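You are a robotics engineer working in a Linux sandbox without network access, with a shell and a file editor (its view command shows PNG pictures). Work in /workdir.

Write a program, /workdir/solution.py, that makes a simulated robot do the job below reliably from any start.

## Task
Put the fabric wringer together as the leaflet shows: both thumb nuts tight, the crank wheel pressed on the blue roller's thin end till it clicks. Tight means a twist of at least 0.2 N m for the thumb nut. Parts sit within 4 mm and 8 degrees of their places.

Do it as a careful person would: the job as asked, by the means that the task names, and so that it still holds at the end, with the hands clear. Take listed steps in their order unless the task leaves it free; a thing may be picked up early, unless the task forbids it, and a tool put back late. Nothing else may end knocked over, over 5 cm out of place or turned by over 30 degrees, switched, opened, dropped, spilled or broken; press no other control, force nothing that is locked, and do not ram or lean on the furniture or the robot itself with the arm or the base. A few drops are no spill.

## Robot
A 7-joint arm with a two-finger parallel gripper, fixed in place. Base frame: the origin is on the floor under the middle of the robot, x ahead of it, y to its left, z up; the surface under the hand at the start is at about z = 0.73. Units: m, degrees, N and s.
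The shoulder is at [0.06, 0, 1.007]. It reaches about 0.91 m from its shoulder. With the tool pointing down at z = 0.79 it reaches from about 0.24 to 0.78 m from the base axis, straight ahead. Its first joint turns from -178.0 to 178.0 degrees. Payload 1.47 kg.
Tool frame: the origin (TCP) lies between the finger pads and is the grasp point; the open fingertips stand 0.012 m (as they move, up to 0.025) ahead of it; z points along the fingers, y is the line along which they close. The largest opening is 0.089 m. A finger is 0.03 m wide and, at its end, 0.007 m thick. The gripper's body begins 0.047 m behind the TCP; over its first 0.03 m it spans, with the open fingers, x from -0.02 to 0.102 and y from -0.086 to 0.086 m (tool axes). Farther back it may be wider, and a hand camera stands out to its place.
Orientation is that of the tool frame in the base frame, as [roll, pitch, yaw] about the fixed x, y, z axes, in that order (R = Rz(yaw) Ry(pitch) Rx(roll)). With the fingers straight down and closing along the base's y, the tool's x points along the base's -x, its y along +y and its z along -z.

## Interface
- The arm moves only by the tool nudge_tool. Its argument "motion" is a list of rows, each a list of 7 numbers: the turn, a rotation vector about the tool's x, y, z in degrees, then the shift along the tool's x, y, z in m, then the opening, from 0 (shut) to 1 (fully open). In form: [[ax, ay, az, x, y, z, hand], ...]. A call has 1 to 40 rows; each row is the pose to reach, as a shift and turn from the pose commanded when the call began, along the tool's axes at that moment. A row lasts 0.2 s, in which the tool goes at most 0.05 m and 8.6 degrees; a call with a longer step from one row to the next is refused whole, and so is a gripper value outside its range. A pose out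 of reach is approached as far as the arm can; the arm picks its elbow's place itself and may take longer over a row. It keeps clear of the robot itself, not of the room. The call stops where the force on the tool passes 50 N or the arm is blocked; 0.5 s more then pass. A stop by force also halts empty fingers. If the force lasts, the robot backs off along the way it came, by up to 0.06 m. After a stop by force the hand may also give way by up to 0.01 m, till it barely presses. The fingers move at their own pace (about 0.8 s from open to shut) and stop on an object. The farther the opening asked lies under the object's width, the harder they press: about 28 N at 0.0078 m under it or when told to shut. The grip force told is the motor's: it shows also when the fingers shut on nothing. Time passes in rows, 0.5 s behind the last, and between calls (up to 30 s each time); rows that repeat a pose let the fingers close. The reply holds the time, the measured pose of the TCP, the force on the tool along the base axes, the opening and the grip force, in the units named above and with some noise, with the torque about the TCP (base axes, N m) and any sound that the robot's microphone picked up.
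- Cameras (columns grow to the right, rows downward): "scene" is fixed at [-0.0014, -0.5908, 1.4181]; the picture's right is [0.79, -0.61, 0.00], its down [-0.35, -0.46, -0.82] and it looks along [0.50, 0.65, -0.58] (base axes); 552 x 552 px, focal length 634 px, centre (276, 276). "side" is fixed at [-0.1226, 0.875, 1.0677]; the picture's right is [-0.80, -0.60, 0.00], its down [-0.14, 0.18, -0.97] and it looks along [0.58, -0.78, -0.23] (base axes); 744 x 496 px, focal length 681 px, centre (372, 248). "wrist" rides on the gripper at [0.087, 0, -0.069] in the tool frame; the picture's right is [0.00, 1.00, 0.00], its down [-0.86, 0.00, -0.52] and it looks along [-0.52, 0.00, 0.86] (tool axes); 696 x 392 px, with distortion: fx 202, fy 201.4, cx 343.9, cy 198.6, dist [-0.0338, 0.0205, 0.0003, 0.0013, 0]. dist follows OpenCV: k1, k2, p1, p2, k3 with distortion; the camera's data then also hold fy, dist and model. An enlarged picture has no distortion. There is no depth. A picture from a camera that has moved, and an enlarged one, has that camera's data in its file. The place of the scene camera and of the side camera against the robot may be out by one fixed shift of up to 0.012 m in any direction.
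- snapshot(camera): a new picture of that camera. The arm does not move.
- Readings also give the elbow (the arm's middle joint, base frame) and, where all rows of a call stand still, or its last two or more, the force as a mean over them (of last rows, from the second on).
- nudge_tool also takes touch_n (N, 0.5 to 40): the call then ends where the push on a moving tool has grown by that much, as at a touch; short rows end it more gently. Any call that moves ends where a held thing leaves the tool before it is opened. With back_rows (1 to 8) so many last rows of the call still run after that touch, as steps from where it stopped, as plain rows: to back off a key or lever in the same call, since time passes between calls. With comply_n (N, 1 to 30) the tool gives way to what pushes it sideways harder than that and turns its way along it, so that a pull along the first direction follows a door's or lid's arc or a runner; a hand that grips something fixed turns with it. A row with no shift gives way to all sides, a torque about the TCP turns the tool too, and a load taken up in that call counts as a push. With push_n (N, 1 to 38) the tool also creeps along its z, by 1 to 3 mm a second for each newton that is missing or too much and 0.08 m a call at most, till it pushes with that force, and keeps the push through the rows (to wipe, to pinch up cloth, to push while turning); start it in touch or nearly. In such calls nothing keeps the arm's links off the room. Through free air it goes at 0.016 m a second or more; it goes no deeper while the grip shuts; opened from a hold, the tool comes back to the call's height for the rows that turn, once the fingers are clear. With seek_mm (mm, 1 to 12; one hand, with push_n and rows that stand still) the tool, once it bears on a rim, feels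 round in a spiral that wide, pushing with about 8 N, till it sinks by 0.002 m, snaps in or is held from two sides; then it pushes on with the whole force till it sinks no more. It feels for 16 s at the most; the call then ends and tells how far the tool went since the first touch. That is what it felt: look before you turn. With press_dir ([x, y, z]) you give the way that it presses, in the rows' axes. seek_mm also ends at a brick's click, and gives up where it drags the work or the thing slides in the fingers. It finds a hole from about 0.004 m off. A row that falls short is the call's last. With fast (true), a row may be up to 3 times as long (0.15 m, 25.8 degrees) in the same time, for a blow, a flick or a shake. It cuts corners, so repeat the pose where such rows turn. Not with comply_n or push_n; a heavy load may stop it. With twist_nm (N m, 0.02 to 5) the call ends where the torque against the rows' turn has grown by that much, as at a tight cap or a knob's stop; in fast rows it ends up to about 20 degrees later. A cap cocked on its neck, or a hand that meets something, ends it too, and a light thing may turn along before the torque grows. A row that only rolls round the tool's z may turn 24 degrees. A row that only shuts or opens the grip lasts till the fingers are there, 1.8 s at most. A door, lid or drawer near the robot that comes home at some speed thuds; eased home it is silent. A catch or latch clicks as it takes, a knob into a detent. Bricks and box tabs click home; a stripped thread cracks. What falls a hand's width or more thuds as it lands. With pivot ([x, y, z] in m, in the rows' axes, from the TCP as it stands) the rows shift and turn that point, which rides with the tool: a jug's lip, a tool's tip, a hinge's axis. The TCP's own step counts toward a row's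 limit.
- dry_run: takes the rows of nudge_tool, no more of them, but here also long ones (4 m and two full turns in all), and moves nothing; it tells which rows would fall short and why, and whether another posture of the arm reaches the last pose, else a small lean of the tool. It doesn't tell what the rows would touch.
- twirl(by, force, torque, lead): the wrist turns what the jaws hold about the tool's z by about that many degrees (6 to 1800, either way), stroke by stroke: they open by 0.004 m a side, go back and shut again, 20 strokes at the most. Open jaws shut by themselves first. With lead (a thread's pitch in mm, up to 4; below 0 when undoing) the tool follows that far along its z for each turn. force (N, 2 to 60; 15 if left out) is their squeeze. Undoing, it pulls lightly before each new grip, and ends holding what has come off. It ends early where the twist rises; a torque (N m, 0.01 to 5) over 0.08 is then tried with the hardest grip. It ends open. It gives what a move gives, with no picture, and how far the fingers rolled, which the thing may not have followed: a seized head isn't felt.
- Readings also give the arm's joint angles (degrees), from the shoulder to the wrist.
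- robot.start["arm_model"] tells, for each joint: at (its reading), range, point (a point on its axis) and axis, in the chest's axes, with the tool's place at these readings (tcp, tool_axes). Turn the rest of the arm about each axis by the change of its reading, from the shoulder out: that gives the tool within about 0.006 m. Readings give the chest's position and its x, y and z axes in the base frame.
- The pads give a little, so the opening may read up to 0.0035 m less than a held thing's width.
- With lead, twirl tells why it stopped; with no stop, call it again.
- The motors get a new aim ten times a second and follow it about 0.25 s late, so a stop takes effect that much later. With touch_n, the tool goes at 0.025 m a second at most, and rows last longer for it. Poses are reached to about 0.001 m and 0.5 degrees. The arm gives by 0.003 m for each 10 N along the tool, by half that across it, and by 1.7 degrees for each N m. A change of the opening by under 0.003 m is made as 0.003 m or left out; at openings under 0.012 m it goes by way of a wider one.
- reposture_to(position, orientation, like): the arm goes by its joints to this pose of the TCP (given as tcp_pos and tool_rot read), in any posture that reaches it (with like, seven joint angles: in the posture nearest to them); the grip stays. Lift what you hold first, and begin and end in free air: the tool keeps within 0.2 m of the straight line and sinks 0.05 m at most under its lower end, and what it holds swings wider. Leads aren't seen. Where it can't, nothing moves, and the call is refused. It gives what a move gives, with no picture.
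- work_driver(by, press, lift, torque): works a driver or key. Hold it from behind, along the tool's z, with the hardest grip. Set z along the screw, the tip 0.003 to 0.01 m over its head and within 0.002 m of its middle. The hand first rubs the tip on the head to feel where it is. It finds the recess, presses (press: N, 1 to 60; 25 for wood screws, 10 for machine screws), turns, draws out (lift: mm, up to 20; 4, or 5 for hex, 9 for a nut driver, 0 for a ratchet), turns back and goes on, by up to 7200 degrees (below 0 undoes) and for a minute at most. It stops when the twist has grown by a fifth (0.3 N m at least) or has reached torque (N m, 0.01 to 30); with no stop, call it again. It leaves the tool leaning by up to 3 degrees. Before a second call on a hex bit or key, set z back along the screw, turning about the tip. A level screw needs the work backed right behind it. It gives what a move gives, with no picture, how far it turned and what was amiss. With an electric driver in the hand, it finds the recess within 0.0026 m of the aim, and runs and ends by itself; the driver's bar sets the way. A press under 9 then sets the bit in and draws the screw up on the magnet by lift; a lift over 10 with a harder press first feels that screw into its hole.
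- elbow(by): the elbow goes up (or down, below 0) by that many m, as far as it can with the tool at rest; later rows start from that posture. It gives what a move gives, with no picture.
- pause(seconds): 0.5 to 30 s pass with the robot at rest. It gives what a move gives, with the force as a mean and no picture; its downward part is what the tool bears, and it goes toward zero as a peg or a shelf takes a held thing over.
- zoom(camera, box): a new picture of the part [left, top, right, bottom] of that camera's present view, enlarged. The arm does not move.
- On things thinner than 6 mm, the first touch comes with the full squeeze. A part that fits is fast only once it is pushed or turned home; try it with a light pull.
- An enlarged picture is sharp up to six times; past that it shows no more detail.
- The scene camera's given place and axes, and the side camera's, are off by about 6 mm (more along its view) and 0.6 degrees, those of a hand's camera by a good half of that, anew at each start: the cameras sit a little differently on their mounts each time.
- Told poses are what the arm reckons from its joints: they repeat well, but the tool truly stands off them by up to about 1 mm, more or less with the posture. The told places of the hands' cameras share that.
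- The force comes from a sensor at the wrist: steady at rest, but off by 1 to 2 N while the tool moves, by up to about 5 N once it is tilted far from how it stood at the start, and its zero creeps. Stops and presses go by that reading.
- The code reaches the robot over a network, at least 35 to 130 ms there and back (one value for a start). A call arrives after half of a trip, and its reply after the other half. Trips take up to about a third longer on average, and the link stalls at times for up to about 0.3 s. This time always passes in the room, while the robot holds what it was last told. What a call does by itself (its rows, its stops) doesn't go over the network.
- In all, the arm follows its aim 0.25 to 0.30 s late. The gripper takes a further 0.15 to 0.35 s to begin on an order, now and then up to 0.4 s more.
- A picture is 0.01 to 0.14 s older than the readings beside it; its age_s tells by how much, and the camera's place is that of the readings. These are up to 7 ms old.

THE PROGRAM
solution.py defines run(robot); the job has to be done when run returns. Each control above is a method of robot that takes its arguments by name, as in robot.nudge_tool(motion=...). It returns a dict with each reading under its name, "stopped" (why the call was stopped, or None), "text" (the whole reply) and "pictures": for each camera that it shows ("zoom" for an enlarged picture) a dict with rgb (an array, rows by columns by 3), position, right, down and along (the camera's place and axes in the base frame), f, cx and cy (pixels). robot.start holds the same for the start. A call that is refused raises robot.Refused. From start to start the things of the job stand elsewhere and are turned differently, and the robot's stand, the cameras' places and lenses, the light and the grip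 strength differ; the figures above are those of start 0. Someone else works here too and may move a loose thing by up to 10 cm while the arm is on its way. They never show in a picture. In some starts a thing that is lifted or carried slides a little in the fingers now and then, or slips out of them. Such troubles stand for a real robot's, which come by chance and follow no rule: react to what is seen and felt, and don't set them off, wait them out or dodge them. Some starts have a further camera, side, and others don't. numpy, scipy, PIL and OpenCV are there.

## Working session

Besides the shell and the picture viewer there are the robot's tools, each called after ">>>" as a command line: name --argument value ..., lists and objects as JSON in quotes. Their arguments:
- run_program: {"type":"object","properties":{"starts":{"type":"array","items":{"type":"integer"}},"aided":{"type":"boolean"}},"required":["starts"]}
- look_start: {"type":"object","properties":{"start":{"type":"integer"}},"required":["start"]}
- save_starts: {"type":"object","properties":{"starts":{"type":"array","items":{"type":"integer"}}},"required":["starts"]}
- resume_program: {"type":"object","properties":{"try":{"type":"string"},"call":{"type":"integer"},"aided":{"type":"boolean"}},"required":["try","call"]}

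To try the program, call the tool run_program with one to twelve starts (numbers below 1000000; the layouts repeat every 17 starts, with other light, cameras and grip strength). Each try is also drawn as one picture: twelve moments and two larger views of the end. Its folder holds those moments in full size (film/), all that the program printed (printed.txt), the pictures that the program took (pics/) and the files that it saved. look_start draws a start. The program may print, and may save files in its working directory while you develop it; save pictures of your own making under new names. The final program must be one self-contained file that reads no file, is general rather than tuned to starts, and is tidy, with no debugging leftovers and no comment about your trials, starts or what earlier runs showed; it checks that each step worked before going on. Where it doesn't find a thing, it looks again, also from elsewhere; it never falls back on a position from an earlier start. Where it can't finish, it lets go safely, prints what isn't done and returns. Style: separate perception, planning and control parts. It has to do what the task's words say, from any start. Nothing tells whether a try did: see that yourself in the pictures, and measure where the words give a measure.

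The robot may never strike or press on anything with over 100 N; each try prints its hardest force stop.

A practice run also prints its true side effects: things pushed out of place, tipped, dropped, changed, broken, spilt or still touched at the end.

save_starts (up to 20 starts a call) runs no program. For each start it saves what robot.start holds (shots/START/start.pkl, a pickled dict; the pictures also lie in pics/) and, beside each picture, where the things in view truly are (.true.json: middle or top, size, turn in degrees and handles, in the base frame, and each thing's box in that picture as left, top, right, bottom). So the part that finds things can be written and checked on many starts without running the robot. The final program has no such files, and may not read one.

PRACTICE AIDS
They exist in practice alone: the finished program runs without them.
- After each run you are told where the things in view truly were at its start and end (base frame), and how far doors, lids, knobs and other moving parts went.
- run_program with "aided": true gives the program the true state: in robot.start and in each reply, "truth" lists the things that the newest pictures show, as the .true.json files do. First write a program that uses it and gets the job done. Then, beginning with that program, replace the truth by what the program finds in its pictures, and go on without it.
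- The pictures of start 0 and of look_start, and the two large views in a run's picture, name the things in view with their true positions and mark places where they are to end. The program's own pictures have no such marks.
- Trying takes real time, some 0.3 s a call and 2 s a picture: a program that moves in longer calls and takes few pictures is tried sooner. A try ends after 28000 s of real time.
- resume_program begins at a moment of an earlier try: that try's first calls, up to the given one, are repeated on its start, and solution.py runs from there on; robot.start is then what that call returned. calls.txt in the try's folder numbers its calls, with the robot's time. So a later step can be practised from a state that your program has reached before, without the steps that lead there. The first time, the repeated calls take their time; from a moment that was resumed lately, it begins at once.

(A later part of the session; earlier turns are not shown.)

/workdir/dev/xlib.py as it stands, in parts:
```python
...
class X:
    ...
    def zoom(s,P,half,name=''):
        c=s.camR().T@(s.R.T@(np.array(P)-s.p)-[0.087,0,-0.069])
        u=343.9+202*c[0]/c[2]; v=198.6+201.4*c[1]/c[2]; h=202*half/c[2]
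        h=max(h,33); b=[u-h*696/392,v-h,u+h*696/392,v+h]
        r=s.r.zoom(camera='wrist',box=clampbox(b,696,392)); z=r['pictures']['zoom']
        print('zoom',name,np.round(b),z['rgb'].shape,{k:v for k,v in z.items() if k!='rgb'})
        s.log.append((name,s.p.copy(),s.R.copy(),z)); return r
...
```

>>> run_program --starts '[120,123,124,127,128,130,131,132,134,138]'

```text
start 120: the program ran to its end; ended at 1311 s after 928 calls; force stops 0; side effects: none; picture: runs/056_start120/film.png
truly, at the start (base frame, m): wringer frame middle [0.437, 0.465, 0.819], turned -45.0 degrees; drip pan middle [0.628, 0.19, 0.747], turned -45.0 degrees; blue drive roller middle [0.221, 0.667, 0.764], turned -135.0 degrees; white roller middle [0.265, 0.725, 0.764], turned -135.0 degrees; top bar middle [0.144, 0.603, 0.745], turned -45.0 degrees; brass bearing middle [0.351, 0.33, 0.748], turned -163.0 degrees; pressure block middle [0.261, 0.483, 0.752], turned -38.0 degrees; red spring middle [0.342, 0.419, 0.749], turned 141.0 degrees; guide rod middle [0.667, 0.271, 0.757], turned 45.0 degrees; brass bearing middle [0.264, 0.346, 0.748], turned 5.0 degrees; pressure block middle [0.45, 0.301, 0.752], turned -148.0 degrees; red spring middle [0.391, 0.375, 0.749], turned 88.0 degrees; guide rod middle [0.701, 0.305, 0.757], turned 45.0 degrees; thumb nut middle [0.343, 0.252, 0.746], turned -48.0 degrees; thumb nut middle [0.421, 0.247, 0.746], turned 165.0 degrees; crank wheel middle [0.585, 0.091, 0.767], turned -45.0 degrees
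truly, at the end (base frame, m): wringer frame middle [0.437, 0.466, 0.819], turned -45.0 degrees; drip pan middle [0.438, 0.467, 0.76], turned 135.0 degrees; blue drive roller middle [0.444, 0.459, 0.791], turned -135.0 degrees; white roller middle [0.439, 0.466, 0.827], turned -135.0 degrees; top bar middle [0.271, 0.466, 0.745], turned -42.0 degrees; brass bearing middle [0.511, 0.391, 0.775], turned 136.0 degrees; pressure block middle [0.511, 0.391, 0.847], turned -45.0 degrees; red spring middle [0.363, 0.54, 0.862], turned 76.0 degrees; guide rod middle [0.667, 0.271, 0.757], turned 45.0 degrees; brass bearing middle [0.363, 0.541, 0.775], turned -45.0 degrees; pressure block middle [0.363, 0.541, 0.847], turned 135.0 degrees; red spring middle [0.511, 0.391, 0.862], turned 30.0 degrees; guide rod middle [0.701, 0.305, 0.757], turned 45.0 degrees; thumb nut middle [0.343, 0.253, 0.746], turned -48.0 degrees; thumb nut middle [0.421, 0.247, 0.746], turned 165.0 degrees; crank wheel middle [0.586, 0.091, 0.767], turned -45.0 degrees
top bar: the part left the fingers
top bar: it doesn't go into its place
top bar: it doesn't go into its place
top bar: the part left the fingers
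top bar: it doesn't go into its place
top bar: it doesn't go into its place
top bar: it doesn't go into its place
top bar: it doesn't go into its place
Not fitted: top bar, thumb nut, thumb nut, guide rod, guide rod, crank wheel

start 123: the program ran to its end; ended at 1147 s after 516 calls; force stops 0; side effects: none; picture: runs/056_start123/film.png
truly, at the start (base frame, m): wringer frame middle [0.485, 0.43, 0.819], turned -46.0 degrees; drip pan middle [0.67, 0.151, 0.747], turned -46.0 degrees; blue drive roller middle [0.273, 0.636, 0.764], turned -136.0 degrees; white roller middle [0.318, 0.693, 0.764], turned -136.0 degrees; top bar middle [0.194, 0.574, 0.745], turned -46.0 degrees; brass bearing middle [0.409, 0.375, 0.748], turned -96.0 degrees; pressure block middle [0.413, 0.183, 0.752], turned 32.0 degrees; red spring middle [0.271, 0.358, 0.749], turned 29.0 degrees; guide rod middle [0.711, 0.232, 0.757], turned 44.0 degrees; brass bearing middle [0.262, 0.426, 0.748], turned 163.0 degrees; pressure block middle [0.421, 0.323, 0.752], turned -38.0 degrees; red spring middle [0.375, 0.256, 0.749], turned 40.0 degrees; guide rod middle [0.745, 0.265, 0.757], turned 44.0 degrees; thumb nut middle [0.449, 0.211, 0.746], turned 82.0 degrees; thumb nut middle [0.464, 0.28, 0.746], turned -124.0 degrees; crank wheel middle [0.626, 0.053, 0.767], turned -46.0 degrees
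truly, at the end (base frame, m): wringer frame middle [0.485, 0.43, 0.819], turned -46.0 degrees; drip pan middle [0.485, 0.431, 0.76], turned 134.0 degrees; blue drive roller middle [0.492, 0.424, 0.791], turned -136.0 degrees; white roller middle [0.486, 0.431, 0.827], turned -136.0 degrees; top bar middle [0.485, 0.43, 0.879], turned -46.0 degrees; brass bearing middle [0.411, 0.506, 0.775], turned 134.0 degrees; pressure block middle [0.412, 0.507, 0.847], turned 134.0 degrees; red spring middle [0.412, 0.506, 0.862], turned 22.0 degrees; guide rod middle [0.518, 0.463, 0.809], turned -136.0 degrees; brass bearing middle [0.558, 0.356, 0.775], turned 134.0 degrees; pressure block middle [0.557, 0.355, 0.847], turned -46.0 degrees; red spring middle [0.557, 0.354, 0.862], turned 44.0 degrees; guide rod middle [0.451, 0.399, 0.809], turned 44.0 degrees; thumb nut middle [0.57, 0.367, 0.892], turned 73.0 degrees; thumb nut middle [0.4, 0.494, 0.892], turned -102.0 degrees; crank wheel middle [0.588, 0.323, 0.791], turned -136.0 degrees
spring: the fingers didn't close on the part
spring: it isn't where it was seen
The wringer is assembled.

start 124: the program ran to its end; ended at 1181 s after 548 calls; force stops 0; side effects: none; picture: runs/056_start124/film.png
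truly, at the start (base frame, m): wringer frame middle [0.488, -0.03, 0.819], turned -90.0 degrees; drip pan middle [0.428, -0.36, 0.747], turned -90.0 degrees; blue drive roller middle [0.478, 0.265, 0.764], turned -180.0 degrees; white roller middle [0.55, 0.275, 0.764], turned -180.0 degrees; top bar middle [0.378, 0.275, 0.745], turned -90.0 degrees; brass bearing middle [0.278, 0.068, 0.748], turned 123.0 degrees; pressure block middle [0.273, -0.161, 0.752], turned -105.0 degrees; red spring middle [0.281, 0.0, 0.749], turned 75.0 degrees; guide rod middle [0.513, -0.33, 0.757], turned 0.0 degrees; brass bearing middle [0.336, 0.041, 0.748], turned 101.0 degrees; pressure block middle [0.383, 0.062, 0.752], turned 172.0 degrees; red spring middle [0.366, 0.105, 0.749], turned 17.0 degrees; guide rod middle [0.561, -0.33, 0.757], turned 0.0 degrees; thumb nut middle [0.267, -0.081, 0.746], turned -122.0 degrees; thumb nut middle [0.373, -0.132, 0.746], turned 55.0 degrees; crank wheel middle [0.328, -0.4, 0.767], turned -90.0 degrees
truly, at the end (base frame, m): wringer frame middle [0.488, -0.03, 0.819], turned -90.0 degrees; drip pan middle [0.488, -0.031, 0.76], turned -90.0 degrees; blue drive roller middle [0.488, -0.039, 0.791], turned -180.0 degrees; white roller middle [0.489, -0.03, 0.827], turned 0.0 degrees; top bar middle [0.488, -0.03, 0.879], turned 90.0 degrees; brass bearing middle [0.488, 0.076, 0.775], turned 90.0 degrees; pressure block middle [0.488, -0.134, 0.847], turned -90.0 degrees; red spring middle [0.487, 0.076, 0.862], turned 75.0 degrees; guide rod middle [0.534, -0.03, 0.809], turned -180.0 degrees; brass bearing middle [0.488, -0.134, 0.775], turned 90.0 degrees; pressure block middle [0.488, 0.076, 0.847], turned -90.0 degrees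; red spring middle [0.487, -0.135, 0.862], turned -6.0 degrees; guide rod middle [0.442, -0.03, 0.809], turned 0.0 degrees; thumb nut middle [0.47, 0.075, 0.892], turned -108.0 degrees; thumb nut middle [0.506, -0.135, 0.892], turned 39.0 degrees; crank wheel middle [0.488, -0.179, 0.791], turned 0.0 degrees
The wringer is assembled.

start 127: the program ran to its end; ended at 1105 s after 488 calls; force stops 0; side effects: none; picture: runs/056_start127/film.png
truly, at the start (base frame, m): wringer frame middle [0.421, 0.482, 0.819], turned -41.0 degrees; drip pan middle [0.628, 0.189, 0.747], turned -45.0 degrees; blue drive roller middle [0.221, 0.667, 0.764], turned -135.0 degrees; white roller middle [0.265, 0.725, 0.764], turned -135.0 degrees; top bar middle [0.144, 0.603, 0.745], turned -45.0 degrees; brass bearing middle [0.327, 0.286, 0.748], turned -39.0 degrees; pressure block middle [0.224, 0.387, 0.752], turned -175.0 degrees; red spring middle [0.445, 0.274, 0.749], turned -83.0 degrees; guide rod middle [0.667, 0.271, 0.757], turned 45.0 degrees; brass bearing middle [0.279, 0.425, 0.748], turned -78.0 degrees; pressure block middle [0.288, 0.325, 0.752], turned 17.0 degrees; red spring middle [0.327, 0.407, 0.749], turned -102.0 degrees; guide rod middle [0.701, 0.305, 0.757], turned 45.0 degrees; thumb nut middle [0.371, 0.257, 0.746], turned -5.0 degrees; thumb nut middle [0.492, 0.303, 0.746], turned -126.0 degrees; crank wheel middle [0.585, 0.091, 0.767], turned -45.0 degrees
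truly, at the end (base frame, m): wringer frame middle [0.421, 0.482, 0.819], turned -41.0 degrees; drip pan middle [0.421, 0.482, 0.76], turned 139.0 degrees; blue drive roller middle [0.428, 0.476, 0.791], turned -131.0 degrees; white roller middle [0.422, 0.483, 0.827], turned -131.0 degrees; top bar middle [0.422, 0.483, 0.879], turned -40.0 degrees; brass bearing middle [0.341, 0.551, 0.775], turned -41.0 degrees; pressure block middle [0.5, 0.414, 0.847], turned 139.0 degrees; red spring middle [0.5, 0.414, 0.862], turned -57.0 degrees; guide rod middle [0.45, 0.518, 0.809], turned -130.0 degrees; brass bearing middle [0.5, 0.414, 0.775], turned -41.0 degrees; pressure block middle [0.341, 0.55, 0.847], turned -41.0 degrees; red spring middle [0.341, 0.55, 0.862], turned -55.0 degrees; guide rod middle [0.392, 0.447, 0.809], turned 49.0 degrees; thumb nut middle [0.513, 0.427, 0.892], turned -22.0 degrees; thumb nut middle [0.33, 0.537, 0.892], turned -147.0 degrees; crank wheel middle [0.533, 0.385, 0.791], turned 49.0 degrees
The wringer is assembled.

start 128: the program ran to its end; ended at 1222 s after 545 calls; force stops 0; side effects: none; picture: runs/056_start128/film.png
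truly, at the start (base frame, m): wringer frame middle [0.421, 0.355, 0.819], turned -44.0 degrees; drip pan middle [0.615, 0.082, 0.747], turned -44.0 degrees; blue drive roller middle [0.202, 0.553, 0.764], turned -134.0 degrees; white roller middle [0.245, 0.612, 0.764], turned -134.0 degrees; top bar middle [0.125, 0.489, 0.745], turned -44.0 degrees; brass bearing middle [0.425, 0.19, 0.748], turned 28.0 degrees; pressure block middle [0.486, 0.204, 0.752], turned -31.0 degrees; red spring middle [0.309, 0.314, 0.749], turned 108.0 degrees; guide rod middle [0.653, 0.163, 0.757], turned 46.0 degrees; brass bearing middle [0.265, 0.232, 0.748], turned -44.0 degrees; pressure block middle [0.292, 0.168, 0.752], turned 25.0 degrees; red spring middle [0.324, 0.141, 0.749], turned -152.0 degrees; guide rod middle [0.687, 0.198, 0.757], turned 46.0 degrees; thumb nut middle [0.464, 0.096, 0.746], turned -44.0 degrees; thumb nut middle [0.509, 0.053, 0.746], turned -44.0 degrees; crank wheel middle [0.574, -0.018, 0.767], turned -44.0 degrees
truly, at the end (base frame, m): wringer frame middle [0.42, 0.354, 0.819], turned -44.0 degrees; drip pan middle [0.42, 0.354, 0.76], turned -44.0 degrees; blue drive roller middle [0.425, 0.348, 0.791], turned -134.0 degrees; white roller middle [0.42, 0.355, 0.827], turned 46.0 degrees; top bar middle [0.42, 0.355, 0.879], turned 136.0 degrees; brass bearing middle [0.495, 0.282, 0.775], turned -44.0 degrees; pressure block middle [0.343, 0.427, 0.847], turned 136.0 degrees; red spring middle [0.495, 0.283, 0.862], turned 42.0 degrees; guide rod middle [0.451, 0.388, 0.809], turned -134.0 degrees; brass bearing middle [0.343, 0.427, 0.775], turned -44.0 degrees; pressure block middle [0.496, 0.283, 0.847], turned -44.0 degrees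; red spring middle [0.343, 0.427, 0.862], turned -142.0 degrees; guide rod middle [0.388, 0.323, 0.809], turned 46.0 degrees; thumb nut middle [0.508, 0.295, 0.892], turned -35.0 degrees; thumb nut middle [0.331, 0.414, 0.892], turned -34.0 degrees; crank wheel middle [0.526, 0.252, 0.791], turned -134.0 degrees
pressure block: it has slid in the fingers
crank wheel: it isn't where it was seen
The wringer is assembled.

start 130: the program ran to its end; ended at 1205 s after 521 calls; force stops 0; side effects: none; picture: runs/056_start130/film.png
truly, at the start (base frame, m): wringer frame middle [0.638, 0.02, 0.819], turned -90.0 degrees; drip pan middle [0.578, -0.31, 0.747], turned -90.0 degrees; blue drive roller middle [0.628, 0.315, 0.764], turned -180.0 degrees; white roller middle [0.7, 0.325, 0.764], turned -180.0 degrees; top bar middle [0.528, 0.325, 0.745], turned -90.0 degrees; brass bearing middle [0.44, 0.068, 0.748], turned 88.0 degrees; pressure block middle [0.608, -0.131, 0.752], turned -12.0 degrees; red spring middle [0.436, -0.01, 0.749], turned -144.0 degrees; guide rod middle [0.663, -0.28, 0.757], turned 0.0 degrees; brass bearing middle [0.537, 0.134, 0.748], turned -62.0 degrees; pressure block middle [0.433, 0.108, 0.752], turned -115.0 degrees; red spring middle [0.571, -0.131, 0.749], turned -43.0 degrees; guide rod middle [0.711, -0.28, 0.757], turned 0.0 degrees; thumb nut middle [0.49, 0.043, 0.746], turned -26.0 degrees; thumb nut middle [0.417, -0.133, 0.746], turned 32.0 degrees; crank wheel middle [0.478, -0.35, 0.767], turned -90.0 degrees
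truly, at the end (base frame, m): wringer frame middle [0.638, 0.02, 0.819], turned -90.0 degrees; drip pan middle [0.638, 0.02, 0.76], turned 90.0 degrees; blue drive roller middle [0.638, 0.012, 0.791], turned -180.0 degrees; white roller middle [0.639, 0.02, 0.827], turned -180.0 degrees; top bar middle [0.638, 0.02, 0.879], turned -90.0 degrees; brass bearing middle [0.637, 0.126, 0.775], turned -90.0 degrees; pressure block middle [0.637, 0.126, 0.847], turned 90.0 degrees; red spring middle [0.637, -0.085, 0.862], turned -139.0 degrees; guide rod middle [0.683, 0.021, 0.809], turned -179.0 degrees; brass bearing middle [0.638, -0.084, 0.775], turned -90.0 degrees; pressure block middle [0.638, -0.084, 0.847], turned -90.0 degrees; red spring middle [0.637, 0.126, 0.862], turned 72.0 degrees; guide rod middle [0.592, 0.021, 0.809], turned 0.0 degrees; thumb nut middle [0.656, -0.085, 0.892], turned -80.0 degrees; thumb nut middle [0.62, 0.125, 0.892], turned 30.0 degrees; crank wheel middle [0.638, -0.128, 0.791], turned 0.0 degrees
The wringer is assembled.

start 131: the program ran to its end; ended at 1273 s after 546 calls; force stops 0; side effects: none; picture: runs/056_start131/film.png
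truly, at the start (base frame, m): wringer frame middle [0.494, 0.342, 0.819], turned 41.0 degrees; drip pan middle [0.628, 0.119, 0.747], turned -45.0 degrees; blue drive roller middle [0.221, 0.596, 0.764], turned -135.0 degrees; white roller middle [0.265, 0.654, 0.764], turned -135.0 degrees; top bar middle [0.144, 0.532, 0.745], turned -45.0 degrees; brass bearing middle [0.269, 0.371, 0.748], turned -42.0 degrees; pressure block middle [0.363, 0.419, 0.752], turned -179.0 degrees; red spring middle [0.377, 0.185, 0.749], turned -125.0 degrees; guide rod middle [0.667, 0.2, 0.757], turned 45.0 degrees; brass bearing middle [0.332, 0.344, 0.748], turned 23.0 degrees; pressure block middle [0.294, 0.404, 0.752], turned 28.0 degrees; red spring middle [0.521, 0.231, 0.749], turned 146.0 degrees; guide rod middle [0.701, 0.234, 0.757], turned 45.0 degrees; thumb nut middle [0.237, 0.308, 0.746], turned 175.0 degrees; thumb nut middle [0.521, 0.091, 0.746], turned -45.0 degrees; crank wheel middle [0.585, 0.02, 0.767], turned -45.0 degrees
truly, at the end (base frame, m): wringer frame middle [0.468, 0.319, 0.819], turned 44.0 degrees; drip pan middle [0.468, 0.32, 0.76], turned 45.0 degrees; blue drive roller middle [0.474, 0.325, 0.791], turned -46.0 degrees; white roller middle [0.467, 0.318, 0.827], turned 135.0 degrees; top bar middle [0.468, 0.32, 0.879], turned -136.0 degrees; brass bearing middle [0.393, 0.244, 0.775], turned -136.0 degrees; pressure block middle [0.392, 0.245, 0.847], turned 44.0 degrees; red spring middle [0.392, 0.246, 0.862], turned 176.0 degrees; guide rod middle [0.437, 0.352, 0.809], turned -45.0 degrees; brass bearing middle [0.543, 0.392, 0.775], turned -135.0 degrees; pressure block middle [0.543, 0.392, 0.847], turned -136.0 degrees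; guide rod middle [0.501, 0.286, 0.809], turned 135.0 degrees; thumb nut middle [0.531, 0.405, 0.892], turned 129.0 degrees; thumb nut middle [0.405, 0.233, 0.892], turned -32.0 degrees; crank wheel middle [0.574, 0.422, 0.791], turned -46.0 degrees; beige work board middle [0.405, 0.363, 0.734], turned -45.0 degrees
The wringer is assembled.

start 132: the program ran to its end; ended at 1282 s after 610 calls; force stops 0; side effects: none; picture: runs/056_start132/film.png
truly, at the start (base frame, m): wringer frame middle [0.438, 0.408, 0.819], turned -46.0 degrees; drip pan middle [0.626, 0.13, 0.747], turned -46.0 degrees; blue drive roller middle [0.225, 0.612, 0.764], turned -136.0 degrees; white roller middle [0.269, 0.669, 0.764], turned -136.0 degrees; top bar middle [0.146, 0.549, 0.745], turned -46.0 degrees; brass bearing middle [0.489, 0.233, 0.748], turned 63.0 degrees; pressure block middle [0.253, 0.378, 0.752], turned 126.0 degrees; red spring middle [0.302, 0.23, 0.749], turned 148.0 degrees; guide rod middle [0.666, 0.211, 0.757], turned 44.0 degrees; brass bearing middle [0.261, 0.295, 0.748], turned 93.0 degrees; pressure block middle [0.324, 0.344, 0.752], turned -77.0 degrees; red spring middle [0.422, 0.255, 0.749], turned -41.0 degrees; guide rod middle [0.7, 0.245, 0.757], turned 44.0 degrees; thumb nut middle [0.398, 0.322, 0.746], turned 37.0 degrees; thumb nut middle [0.35, 0.183, 0.746], turned 83.0 degrees; crank wheel middle [0.583, 0.032, 0.767], turned -46.0 degrees
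truly, at the end (base frame, m): wringer frame middle [0.438, 0.408, 0.819], turned -46.0 degrees; drip pan middle [0.439, 0.407, 0.76], turned 134.0 degrees; blue drive roller middle [0.444, 0.401, 0.791], turned -136.0 degrees; white roller middle [0.438, 0.408, 0.827], turned -136.0 degrees; top bar middle [0.438, 0.409, 0.879], turned -46.0 degrees; brass bearing middle [0.364, 0.483, 0.775], turned 134.0 degrees; pressure block middle [0.364, 0.483, 0.847], turned -46.0 degrees; red spring middle [0.364, 0.483, 0.862], turned 150.0 degrees; guide rod middle [0.471, 0.439, 0.809], turned 44.0 degrees; brass bearing middle [0.511, 0.333, 0.775], turned 134.0 degrees; pressure block middle [0.511, 0.333, 0.847], turned -46.0 degrees; red spring middle [0.51, 0.333, 0.862], turned 1.0 degrees; guide rod middle [0.406, 0.376, 0.809], turned 44.0 degrees; thumb nut middle [0.524, 0.345, 0.892], turned 178.0 degrees; thumb nut middle [0.352, 0.471, 0.892], turned -114.0 degrees; crank wheel middle [0.541, 0.302, 0.791], turned -136.0 degrees
bearing: it has slid in the fingers
pressure block: the fingers didn't close on the part
pressure block: it isn't where it was seen
thumb nut: the part left the fingers
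thumb nut: the part left the fingers
The wringer is assembled.

start 134: the program ran to its end; ended at 1260 s after 585 calls; force stops 0; side effects: none; picture: runs/056_start134/film.png
truly, at the start (base frame, m): wringer frame middle [0.402, 0.501, 0.819], turned -45.0 degrees; drip pan middle [0.593, 0.225, 0.747], turned -45.0 degrees; blue drive roller middle [0.186, 0.702, 0.764], turned -135.0 degrees; white roller middle [0.23, 0.76, 0.764], turned -135.0 degrees; top bar middle [0.108, 0.639, 0.745], turned -45.0 degrees; brass bearing middle [0.269, 0.356, 0.748], turned 133.0 degrees; pressure block middle [0.296, 0.32, 0.752], turned 166.0 degrees; red spring middle [0.126, 0.461, 0.749], turned -169.0 degrees; guide rod middle [0.632, 0.306, 0.757], turned 45.0 degrees; brass bearing middle [0.36, 0.26, 0.748], turned -53.0 degrees; pressure block middle [0.269, 0.487, 0.752], turned 128.0 degrees; red spring middle [0.419, 0.319, 0.749], turned 9.0 degrees; guide rod middle [0.665, 0.34, 0.757], turned 45.0 degrees; thumb nut middle [0.313, 0.454, 0.746], turned -58.0 degrees; thumb nut middle [0.486, 0.197, 0.746], turned -45.0 degrees; crank wheel middle [0.55, 0.126, 0.767], turned -45.0 degrees
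truly, at the end (base frame, m): wringer frame middle [0.402, 0.501, 0.819], turned -45.0 degrees; drip pan middle [0.401, 0.5, 0.76], turned 135.0 degrees; blue drive roller middle [0.408, 0.495, 0.791], turned -135.0 degrees; white roller middle [0.401, 0.5, 0.827], turned -135.0 degrees; top bar middle [0.401, 0.502, 0.879], turned -45.0 degrees; brass bearing middle [0.327, 0.576, 0.775], turned -45.0 degrees; pressure block middle [0.476, 0.427, 0.847], turned 135.0 degrees; red spring middle [0.327, 0.574, 0.862], turned 149.0 degrees; guide rod middle [0.434, 0.533, 0.809], turned 45.0 degrees; brass bearing middle [0.475, 0.426, 0.775], turned -45.0 degrees; pressure block middle [0.327, 0.574, 0.847], turned -45.0 degrees; red spring middle [0.476, 0.427, 0.862], turned 29.0 degrees; guide rod middle [0.37, 0.469, 0.809], turned 45.0 degrees; thumb nut middle [0.315, 0.563, 0.892], turned 150.0 degrees; thumb nut middle [0.488, 0.439, 0.892], turned -46.0 degrees; crank wheel middle [0.507, 0.397, 0.791], turned 45.0 degrees
spring: it has slid in the fingers
spring: it has slid in the fingers
The wringer is assembled.

start 138: the program ran to its end; ended at 1191 s after 530 calls; force stops 0; side effects: none; picture: runs/056_start138/film.png
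truly, at the start (base frame, m): wringer frame middle [0.609, 0.076, 0.819], turned -179.0 degrees; drip pan middle [0.588, -0.34, 0.747], turned -91.0 degrees; blue drive roller middle [0.645, 0.285, 0.764], turned 179.0 degrees; white roller middle [0.717, 0.294, 0.764], turned 179.0 degrees; top bar middle [0.545, 0.296, 0.745], turned -91.0 degrees; brass bearing middle [0.45, 0.059, 0.748], turned 42.0 degrees; pressure block middle [0.451, 0.14, 0.752], turned -154.0 degrees; red spring middle [0.577, -0.177, 0.749], turned 109.0 degrees; guide rod middle [0.673, -0.311, 0.757], turned -1.0 degrees; brass bearing middle [0.56, -0.037, 0.748], turned -5.0 degrees; pressure block middle [0.642, -0.102, 0.752], turned 96.0 degrees; red spring middle [0.405, -0.127, 0.74], turned 167.0 degrees; guide rod middle [0.721, -0.311, 0.757], turned -1.0 degrees; thumb nut middle [0.541, -0.09, 0.746], turned 111.0 degrees; thumb nut middle [0.429, 0.002, 0.746], turned -61.0 degrees; crank wheel middle [0.487, -0.379, 0.767], turned -91.0 degrees
truly, at the end (base frame, m): wringer frame middle [0.61, 0.076, 0.819], turned -180.0 degrees; drip pan middle [0.61, 0.076, 0.76], turned 0.0 degrees; blue drive roller middle [0.6, 0.076, 0.791], turned 90.0 degrees; white roller middle [0.608, 0.076, 0.827], turned 90.0 degrees; top bar middle [0.611, 0.076, 0.879], turned -180.0 degrees; brass bearing middle [0.714, 0.076, 0.775], turned 1.0 degrees; pressure block middle [0.714, 0.076, 0.847], turned -179.0 degrees; red spring middle [0.714, 0.077, 0.862], turned -134.0 degrees; guide rod middle [0.61, 0.03, 0.809], turned 91.0 degrees; brass bearing middle [0.505, 0.076, 0.775], turned -179.0 degrees; pressure block middle [0.504, 0.075, 0.847], turned -180.0 degrees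; red spring middle [0.504, 0.075, 0.862], turned -76.0 degrees; guide rod middle [0.61, 0.122, 0.809], turned -89.0 degrees; thumb nut middle [0.714, 0.094, 0.892], turned 90.0 degrees; thumb nut middle [0.505, 0.058, 0.892], turned -91.0 degrees; crank wheel middle [0.461, 0.075, 0.791], turned -90.0 degrees
The wringer is assembled.
```

```bash
cd /workdir; cp solution.py dev/solution_056.py; python - <<'X'
import glob
d='runs/056_start120'
calls=[l.split() for l in open(d+'/calls.txt')]
k=0; out=[]
for c in calls:
    if len(c)<4: continue
    if c[3]=='zoom':
        if 580<float(c[1])<900: out.append(f'[{k}]{c[0]}@{float(c[1]):.0f}')
        k+=1
print(' '.join(out), k)
X
```

```text
[74]374@582 [75]376@585 [76]386@596 [77]388@600 [78]398@611 [79]400@615 [80]410@626 [81]412@630 [82]422@643 [83]431@654 [84]434@656 [85]440@664 [86]445@674 [87]447@677 [88]457@689 [89]459@693 [90]469@705 [91]471@709 [92]481@721 [93]483@724 [94]493@736 [95]495@740 [96]505@752 [97]507@756 [98]518@774 [99]527@786 [100]530@788 [101]536@796 [102]541@803 [103]544@810 [104]547@812 [105]553@820 [106]557@825 [107]559@828 [108]569@840 [109]571@843 [110]581@854 [111]583@858 [112]593@869 [113]595@872 [114]605@884 [115]607@887 [116]617@899 167
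```

View /workdir/runs/056_start120/film.png

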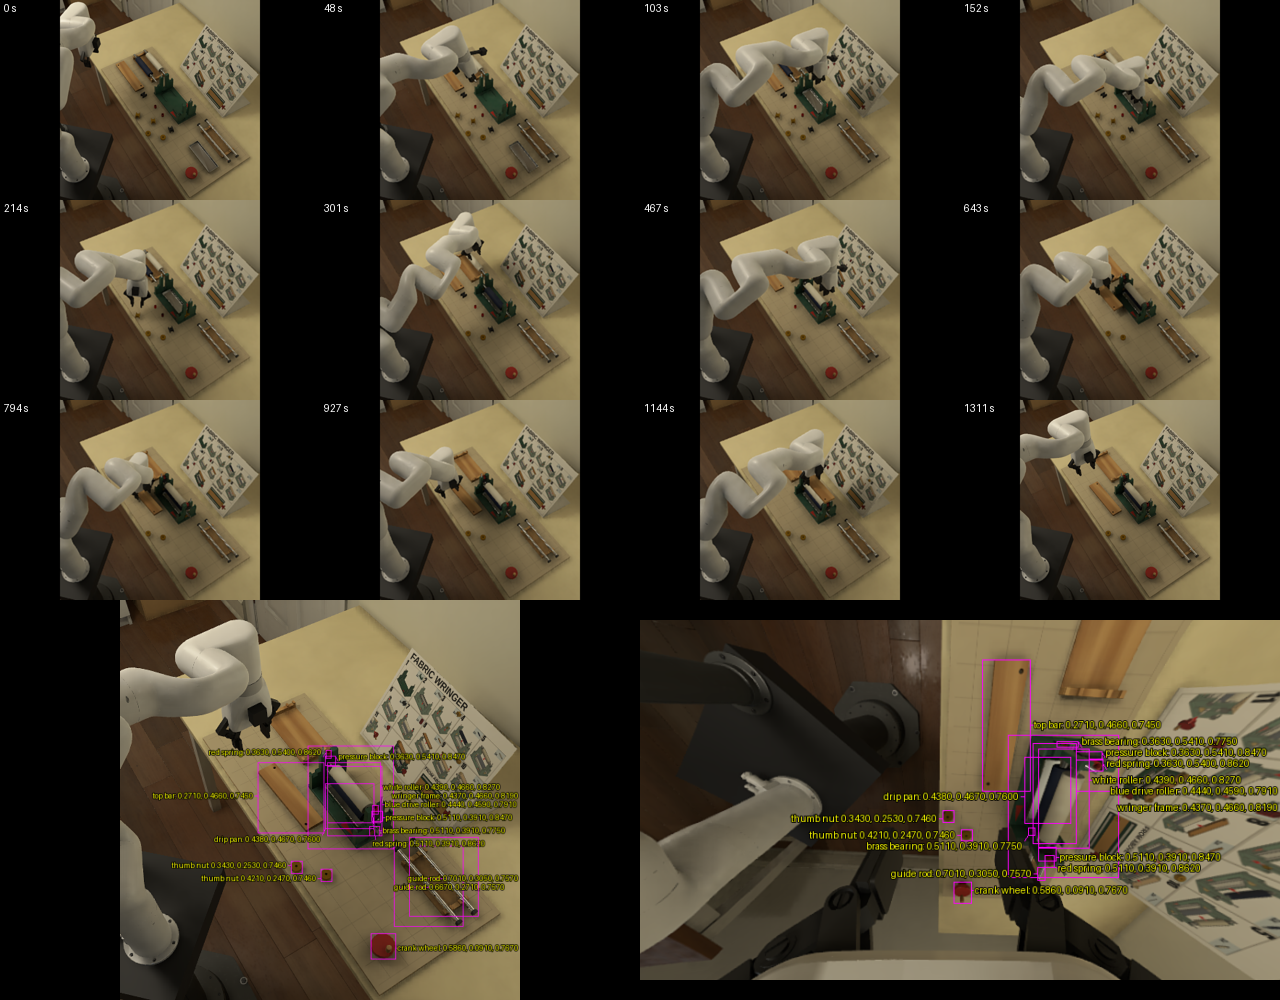

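```bash
cd /workdir; python - <<'X'
from PIL import Image, ImageDraw
import glob
fs=sorted(glob.glob('runs/056_start120/pics/*zoom.png'),key=lambda f:int(f.split('/')[-1].split('_')[0]))
W=Image.new('RGB',(1392,780))
for k,n in enumerate(range(63,72)):
    im=Image.open(fs[n]).convert('RGB').resize((464,260)); ImageDraw.Draw(im).text((3,3),str(n))
    W.paste(im,((k%3)*464,(k//3)*260))
W.save('/tmp/a.png')
calls=[l.split() for l in open('runs/056_start120/calls.txt')]
k=0
for c in calls:
    if len(c)<4: continue
    if 62<=k<=70: print(f'{c[0]}:{c[1]}:{c[3][:4]}'+(f'[{k}]' if c[3]=='zoom' else ''),end=' ')
    k+=c[3]=='zoom'
X
```

```text
307:494.3:nudg 308:495.2:nudg 309:497.0:nudg 310:498.0:nudg 311:499.2:nudg 312:500.4:nudg 313:501.5:nudg 314:501.7:dry_ 315:503.5:nudg 316:503.7:zoom[62] 317:505.8:dry_ 318:510.2:nudg 319:510.3:zoom[63] 320:510.5:dry_ 321:512.5:nudg 322:512.6:zoom[64] 323:513.5:dry_ 324:515.1:nudg 325:516.1:nudg 326:518.0:nudg 327:519.9:nudg 328:520.0:zoom[65] 329:521.6:nudg 330:521.9:dry_ 331:525.6:nudg 332:526.0:dry_ 333:530.0:nudg 334:530.1:zoom[66] 335:531.3:dry_ 336:537.3:nudg 337:537.4:zoom[67] 338:537.6:dry_ 339:539.4:nudg 340:539.5:zoom[68] 341:540.5:dry_ 342:542.1:nudg 343:543.1:nudg 344:545.5:nudg 345:547.5:nudg 346:547.6:zoom[69] 347:549.1:nudg 348:549.5:dry_ 349:552.7:nudg 350:552.8:zoom[70] 
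```

View /tmp/a.png

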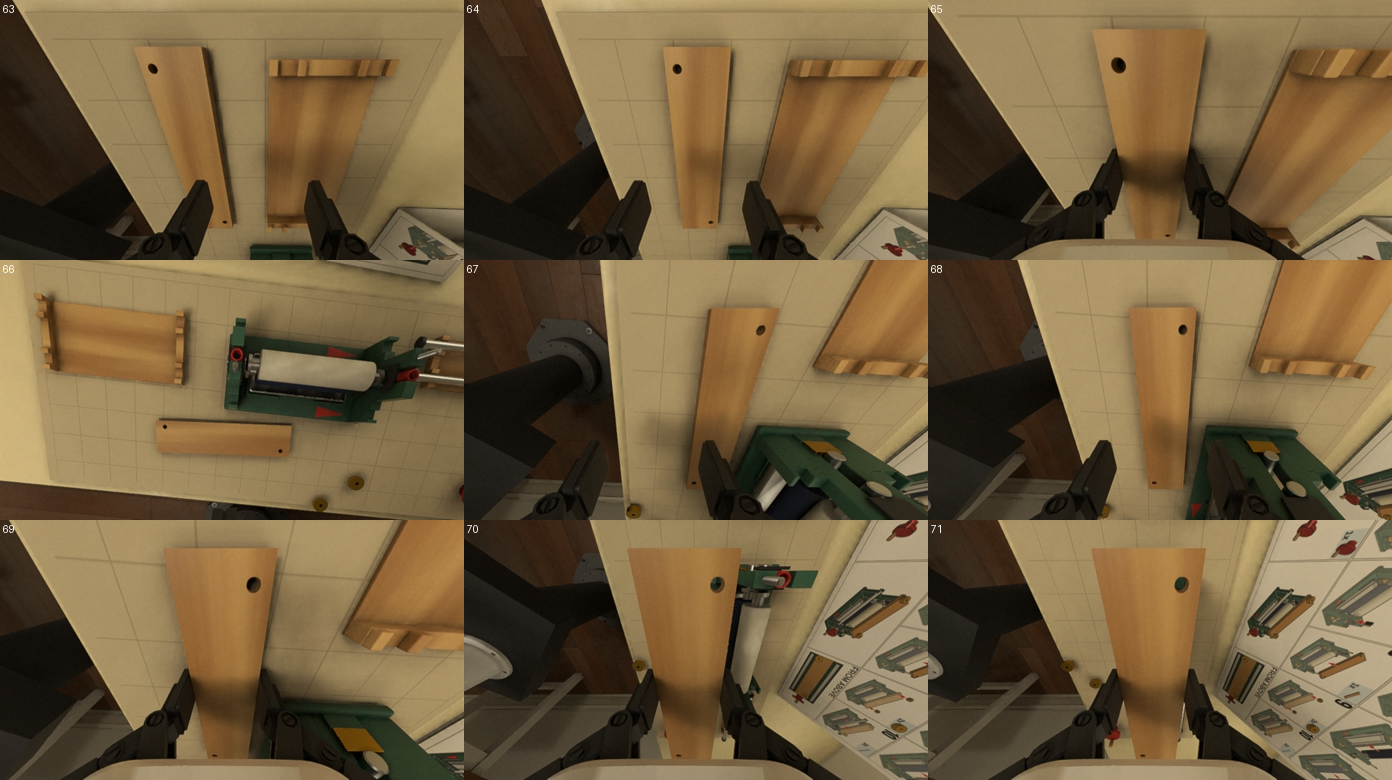

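```bash
cd /workdir; sed -n '/^class Grip/,/    def cleared/p' src/42_plan.py
```

```text
class Grip:
    """A way to hold a part, as the tool's pose in the part's frame.

    The fingers close along `closing` and point along `down`, leaning by `tilt` degrees about the
    closing line.  The point `centre` of the part lies `depth` behind their tips and `side` toward
    the hand camera.  Lengths in millimetres.
    """

    def __init__(self, width, centre, closing, down, depth, side=0, tilt=0, cost=0.0):
        along = turn(closing, tilt) @ down
        axes = np.array([np.cross(closing, along), closing, along]).T
        held_at = (side * MM, 0, fingertip(width) - depth * MM)
        self.pose = pose(np.array(centre) * MM - axes @ held_at, axes)
        self.width, self.cost = width, cost


def fitting_grips(kind):
    """The grips with which a part can go in.  On a long part, an end lies under the camera."""
    def both_ways(centre, closing, down, choices):
        return [Grip(kind.across, centre, e * closing, down, *choice)
                for e in ENDS for choice in choices]

    if kind is PAN:
        return both_ways((0, 0, 16), Y, -Z, [(9.5, 18)])
    if kind is BAR:
        return both_ways((0, 0, 12), Y, -Z, [(10, -25)])
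    if kind in (BLUE_ROLLER, WHITE_ROLLER):
        return both_ways((0, 0, 0), Y, X, [(9, 18), (5, 18, 0, 0.3)])
    if kind is ROD:
        return both_ways((0, 0, 0), Y, X, [(7, -27), (4, -27, 0, 0.3)])
    if kind is SPRING:
        return both_ways((0, 0, 20), X, -Z, [(5, side, 0, abs(side) / 10) for side in (0, -8, 8)])
    if kind is NUT:
        return both_ways((0, 0, 15), Y, -Z, [(12, 0)])[:1]
    if kind is WHEEL:
        return both_ways((0, 0, 25), Y, -Z, [(11.6, 0, tilt, abs(abs(tilt) - 45) / 50)
                                             for tilt in (-55, -45, -35, 35, 45)])[:5]
    depth = 6.5 if kind is BEARING else 4
    return both_ways((0, 0, 9), X, -Z, [(depth, side, 0, abs(side) / 20) for side in (0, -7, 7)]
                     + [(3, 0, tilt, 1.0) for tilt in (-15, 15)])


def shifting_grips(item, rest, sunk=0.0):
    """The best grips on a small part that keep the fingers off the table now and in a new rest.

    sunk: how far the part now reaches below the surface that the fingers have to clear.
    """
    kind, (down, later) = item.kind, (p[:3, :3].T @ -Z for p in (item.pose, rest))
    if not kind.round:
        jaws = [(kind.across, X), (0.030, Y)]
    else:
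        tipped = [unit(np.cross(Z, d)) for d in (down, later) if abs(d[2]) < 0.97]
        jaws = [(kind.across, c) for c in tipped[:1] or [turn(Z, a) @ X for a in range(0, 180, 30)]]
    skin = kind.solid.skin(MM) / MM
    offsets = np.array(list(itertools.product(range(-20, 21), np.arange(-8, 12.1, 0.5))))
    grips = []
    for (width, axis), e, tilt in itertools.product(jaws, ENDS, TILTS):
        closing = e * axis
        if max(abs(closing @ down), abs(closing @ later)) > 0.2:
            continue
        contact = skin[skin @ closing > (skin @ closing).max() - 0.1]
        contact = contact[::1 + len(contact) // 80]
        centre = contact.mean(axis=0) - closing * (contact @ closing).mean()
        level = unit(down - closing * (closing @ down))
        along = turn(closing, tilt) @ level
        plane = np.array([np.cross(along, closing), along])
        tips = centre + offsets @ plane
        free = np.all([tips @ d + 15 * abs(plane[0] @ d) < (skin @ d).max() - gap
                       for d, gap in ((down, 1.5 + sunk / MM), (later, 1.5))], axis=0)
        within = ((contact - centre) @ plane.T)[None] - offsets[:, None]
        bite = np.minimum(15 - np.abs(within[..., 0]), -within[..., 1]).clip(0, 3).mean(axis=1) / 3
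        costs = 0.3 / (bite + 0.01) + np.abs(offsets[:, 0]) / 30
        costs[~free | (bite <= 0.08)] = np.inf
        for index in {np.where(zone, costs, np.inf).argmin()
                      for zone in (True, offsets[:, 0] > 7, offsets[:, 0] < -7)}:
            if np.isfinite(costs[index]):
                side, depth = offsets[index]
                grips.append(Grip(width, centre, closing, level, depth, side, tilt,
                                  costs[index] + (tilt / 60) ** 2 / 2))
    return grips


def placings(kind, rest, spots):
    """Poses of a small part that stands in a given way on the spots, turned every way."""
    rest = shifted(rest, -apply(rest, kind.solid.middle) * (1, 1, 0)
                   - Z * apply(rest, kind.skin)[:, 2].min())
    return [spot @ spin(Z, yaw) @ rest for spot in spots for yaw in range(0, 360, 30)]


class Plan:
    """How a part gets from where it lies to a goal: pick and put are poses of the tool."""

    def __init__(self, cost, grip, pick, opening, goal, drop):
        self.cost, self.grip, self.pick, self.opening = cost, grip, pick, opening
        self.goal, self.drop, self.shifting = goal, drop, False


def cost_of(plan):
    return plan.cost if plan else 100


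class Planner:
    """Chooses grips, postures and paths that keep the hand clear of everything."""

    MARGIN = 0.018

    def __init__(self, kinematics, bench, eye):
        self.kinematics, self.bench, self.eye = kinematics, bench, eye
        self.spurned = []

    def efforts(self, tools, lift=0.06):
        """The strain of each tool pose, infinite unless the arm can also rise from it."""
        tools = np.array(tools).reshape(-1, 4, 4)
        efforts = np.full(len(tools), np.inf)
        sane = tools[:, 2, 2] < -0.25
        if sane.any():
            both = np.concatenate([tools[sane], [shifted(t, lift * Z) for t in tools[sane]]])
            efforts[sane] = self.kinematics.postures(both)[1].reshape(2, -1).max(axis=0)
        return efforts

    def aversion(self, tool):
        """A cost for trying again at a pose of the tool at which something went wrong."""
        gaps = [gap_between(tool, other) for other in self.spurned]
        return sum(2.5 for distance, angle in gaps if distance < 0.02 and angle < 8)

    def off_floor(self, tool, width, item=None):
        points = apply(tool, hand_skin(width))
        height = points[:, 2] - self.bench.floor(points, item)
        return height.min() > 1.2 * MM and height[hand_skin(width)[:, 2] < -0.04].min() > 5 * MM

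    def crowding(self, tool, opening, without, least=2.3 * MM):
        """A cost for how near the hand comes to other things, at a pose and just above it."""
        skin = hand_skin(opening)
        fingers, body = (apply(tool, skin[(skin[:, 2] > -0.04) == low]) for low in (True, False))
        gap = min(self.bench.gap(points + rise * Z, without, 0.012 + extra) - extra
                  for points, extra in ((fingers, 0), (body, 3 * MM))
                  for rise in (0, 0.02, 0.05, 0.1))
        return np.inf if gap < least else (1 - gap / 0.012) ** 2

    def hidden(self, item, tool):
        """Whether the wringer stands between the hand camera and an item."""
        eye = apply(tool, self.eye)
        rays = item.surroundings(0) - eye
        short = 1 - 0.01 / np.linalg.norm(rays, axis=1)
        return any((solid.cast(apply(inverse(where), eye), rays @ where[:3, :3])[0] < short).any()
                   for solid, where in self.bench.wringer())

    def best_pick(self, item, grips, likenesses, without):
        """Cost, tool pose and opening of the easiest way to take an item with one of the grips."""
        picks = [(item.pose @ like @ g.pose, g.width) for like in likenesses for g in grips]
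        picks = [(tool, width) for tool, width in picks
                 if tool[2, 2] < -0.45 and self.off_floor(tool, width, item)]
        efforts = self.efforts([tool for tool, _ in picks]) + [self.aversion(p[0]) for p in picks]
        if item.kind.patch is not None:
            efforts += [8 * (1 + tool[2, 2]) for tool, _ in picks]
        best = (np.inf, None, None)
        for index in np.argsort(efforts):
            tool, width = picks[index]
            for spare, narrowness in ((0.016, 0), (0.007, 0.4)):
                cost = efforts[index] + narrowness
                if cost < best[0]:
                    cost += self.crowding(tool, width + spare, without)
                    cost += 1.5 * (item.kind in SMALL_KINDS and self.hidden(item, hovering(tool)))
                    best = min(best, (cost, tool, width + spare), key=lambda option: option[0])
        return best

    def best_put(self, item, grip, goals, drops):
        """Cost, goal and height of release of the easiest way to bring a gripped item there."""
        opening = grip.width + RELEASE
        options = []
        for goal in goals:
            for drop in drops:
                tool = shifted(goal @ grip.pose, drop * Z)
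                if tool[2, 2] < -0.25 and self.off_floor(tool, grip.width):
                    crowding = self.crowding(tool, opening, item)
                    if np.isfinite(crowding):
                        cost = 0.5 * crowding + (drop - drops[0]) / 0.01 + self.aversion(tool)
                        options.append((cost, goal, drop, tool))
                        break
        if not options:
            return np.inf, None, None
        tools = [o[3] for o in options]
        costs = np.minimum(self.efforts(tools), self.efforts(tools, 0.018) + 0.7)
        costs += [o[0] for o in options]
        return costs.min(), *options[costs.argmin()][1:3]

    def plan(self, item, grips, goals, drops=(0.0,), likenesses=(UPRIGHT,), patience=12):
        """The cheapest way to bring an item to one of the goals, or None."""
        best = None
        for grip in sorted(grips, key=lambda g: g.cost):
            if patience == 0:
                break
            if not self.off_floor(shifted(goals[0] @ grip.pose, drops[-1] * Z), grip.width):
                continue
            taking, pick, opening = self.best_pick(item, [grip], likenesses, item)
            if np.isfinite(taking):
                putting, goal, drop = self.best_put(item, grip, goals, drops)
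                if np.isfinite(putting):
                    patience -= 1
                    if best is None or grip.cost + taking + putting < best.cost:
                        best = Plan(grip.cost + taking + putting, grip, pick, opening, goal, drop)
        return best

    def suits(self, item, plan):
        """Whether a plan's pick is still clear of the things around the item."""
        return np.isfinite(self.crowding(plan.pick, plan.opening, item, 1.6 * MM))

    def plan_fitting(self, item, step):
        """The way from where an item lies straight into the wringer, if there is one."""
        kind = item.kind
        likenesses = [like for like in kind.likenesses
                      if kind.patch is not None or (item.pose @ like)[2, 2] > 0.95]
        return self.plan(item, fitting_grips(kind), [self.bench.frame @ s for s in step.seats],
                         step.drops, likenesses)

    def plan_shifting(self, item):
        """The way to a roomy spot: upright if possible, else lying so that it can be stood up."""
        kind, spots = item.kind, self.bench.free_spots(item, 4)
        uprights = (UPRIGHT, END_FOR_END) if kind in (SPRING, BEARING) else (UPRIGHT,)
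        depths = {0.0, self.bench.sunk(item)}
        if self.bench.in_frame(item):
            depths |= {1.5 * MM, 7 * MM, 13 * MM}  # ribs or the pan's rim may be in the way

        def grips_for(rest):
            return [grip for sunk in depths for grip in shifting_grips(item, rest, sunk)]

        for rest in uprights:
            plan = self.plan(item, grips_for(rest), placings(kind, rest, spots[:2]))
            if plan:
                return plan
        down = item.pose[:3, :3].T @ -Z
        side = unit(down * (1, 1, 0)) if abs(down[2]) < 0.9 else Y
        if not kind.round:
            side = Y * (np.sign(side[1]) or 1)
        lying = pose(rotation=aligning(side, -Z))
        grips = [grip for rest in uprights for grip in shifting_grips(Item(kind, lying), rest)
                 if (rest @ grip.pose)[2, 2] < -0.45]
        goals = placings(kind, lying, spots)
        costs = np.array([self.best_pick(Item(kind, goal), grips, [UPRIGHT], item)[0]
                          for goal in goals])
        goals = [goals[i] for i in np.argsort(costs)[:6] if np.isfinite(costs[i])]
        return self.plan(item, grips_for(lying), goals) if goals else None

    def plan_dragging(self, item):
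        """Where the shut fingers press on a hemmed-in part, and the way to draw it out, or None."""
        outline = apply(item.pose, item.kind.skin)
        if abs(outline[:, 2].min() - self.bench.level_under(item)) > 4 * MM:
            return None
        central = outline[np.hypot(*(outline - item.middle)[:, :2].T) < 0.016]
        top = item.middle * (1, 1, 0) + (central[:, 2].max() + fingertip(0)) * Z
        here, options = self.bench.gap(outline, item), []
        spots = np.array(self.bench.spots)[:, :3, 3]
        for yaw in range(0, 360, 15):
            way = 0.04 * turn(Z, yaw) @ X
            gaps = [self.bench.gap(outline + share * way, item) for share in (0.2, 0.4, 0.7, 1)]
            if min(gaps) > min(here, 4 * MM) - MM:
                astray = np.hypot(*(item.middle + way - spots)[:, :2].T).min()
                options.append((astray / 3 - gaps[-1] - min(gaps), way))
        for _, way in sorted(options, key=lambda option: option[0]):
            tools = [pose(top, downward(heading(way) + yaw)) for yaw in (0, 180, 90, -90)]
            costs = self.efforts(tools) + (0, 0, 1, 1) + [
                self.aversion(t) + sum(self.crowding(shifted(t, share * way), 0, item)
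                                       for share in (0, 0.5, 1)) for t in tools]
            if np.isfinite(costs.min()):
                return tools[costs.argmin()], way
        return None

    def can_put(self, step):
        """Whether some grip takes a step's part up to its place and into it."""
        goals = [self.bench.frame @ seat for seat in step.seats]
        run_up = 0.04 * self.bench.frame[:3, :3] @ step.way
        for grip in fitting_grips(step.kind):
            efforts = self.efforts([shifted(goal @ grip.pose, run_up) for goal in goals], 0.018)
            within = list(itertools.compress(goals, np.isfinite(efforts)))
            if np.isfinite(self.best_put(None, grip, within, step.drops)[0]):
                return True
        return False

    def plan_turning(self, item, step):
        """A pose of the wringer at which the hand reaches a step's place, if it doesn't as it is.

        The wringer is also drawn in, so that it has room to be turned back.
        """
        if self.can_put(step):
            return None
        options = []
        for angle, way in itertools.product(range(30, 121, 15), ENDS):
            other = Planner(self.kinematics, copy.copy(self.bench), self.eye)
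            stance = self.bench.frame @ pose(-WHEEL_ROOM * X, turn(Z, way * angle))
            other.bench.frame = stance
            if self.bench.room_to_turn(stance) and other.can_put(step):
                options.append((cost_of(other.plan_fitting(item, step)) + angle / 90, stance))
        return min(options, key=lambda option: option[0])[1] if options else None

    def wringer_handle(self, goal):
        """The tool's pose in the frame that holds the top bar best on the way to a goal."""
        def cost(handle):
            joints, strains = self.kinematics.postures([self.bench.frame @ handle, goal @ handle])
            return strains.sum() + np.ptp(joints, axis=0).max() / 100

        grips = [Grip(BAR.across, (0, 0, 12), e * Y, -Z, 11) for e in ENDS]
        return min((BAR_SEAT @ grip.pose for grip in grips), key=cost)

    def cleared(self, tool, cloud):
```

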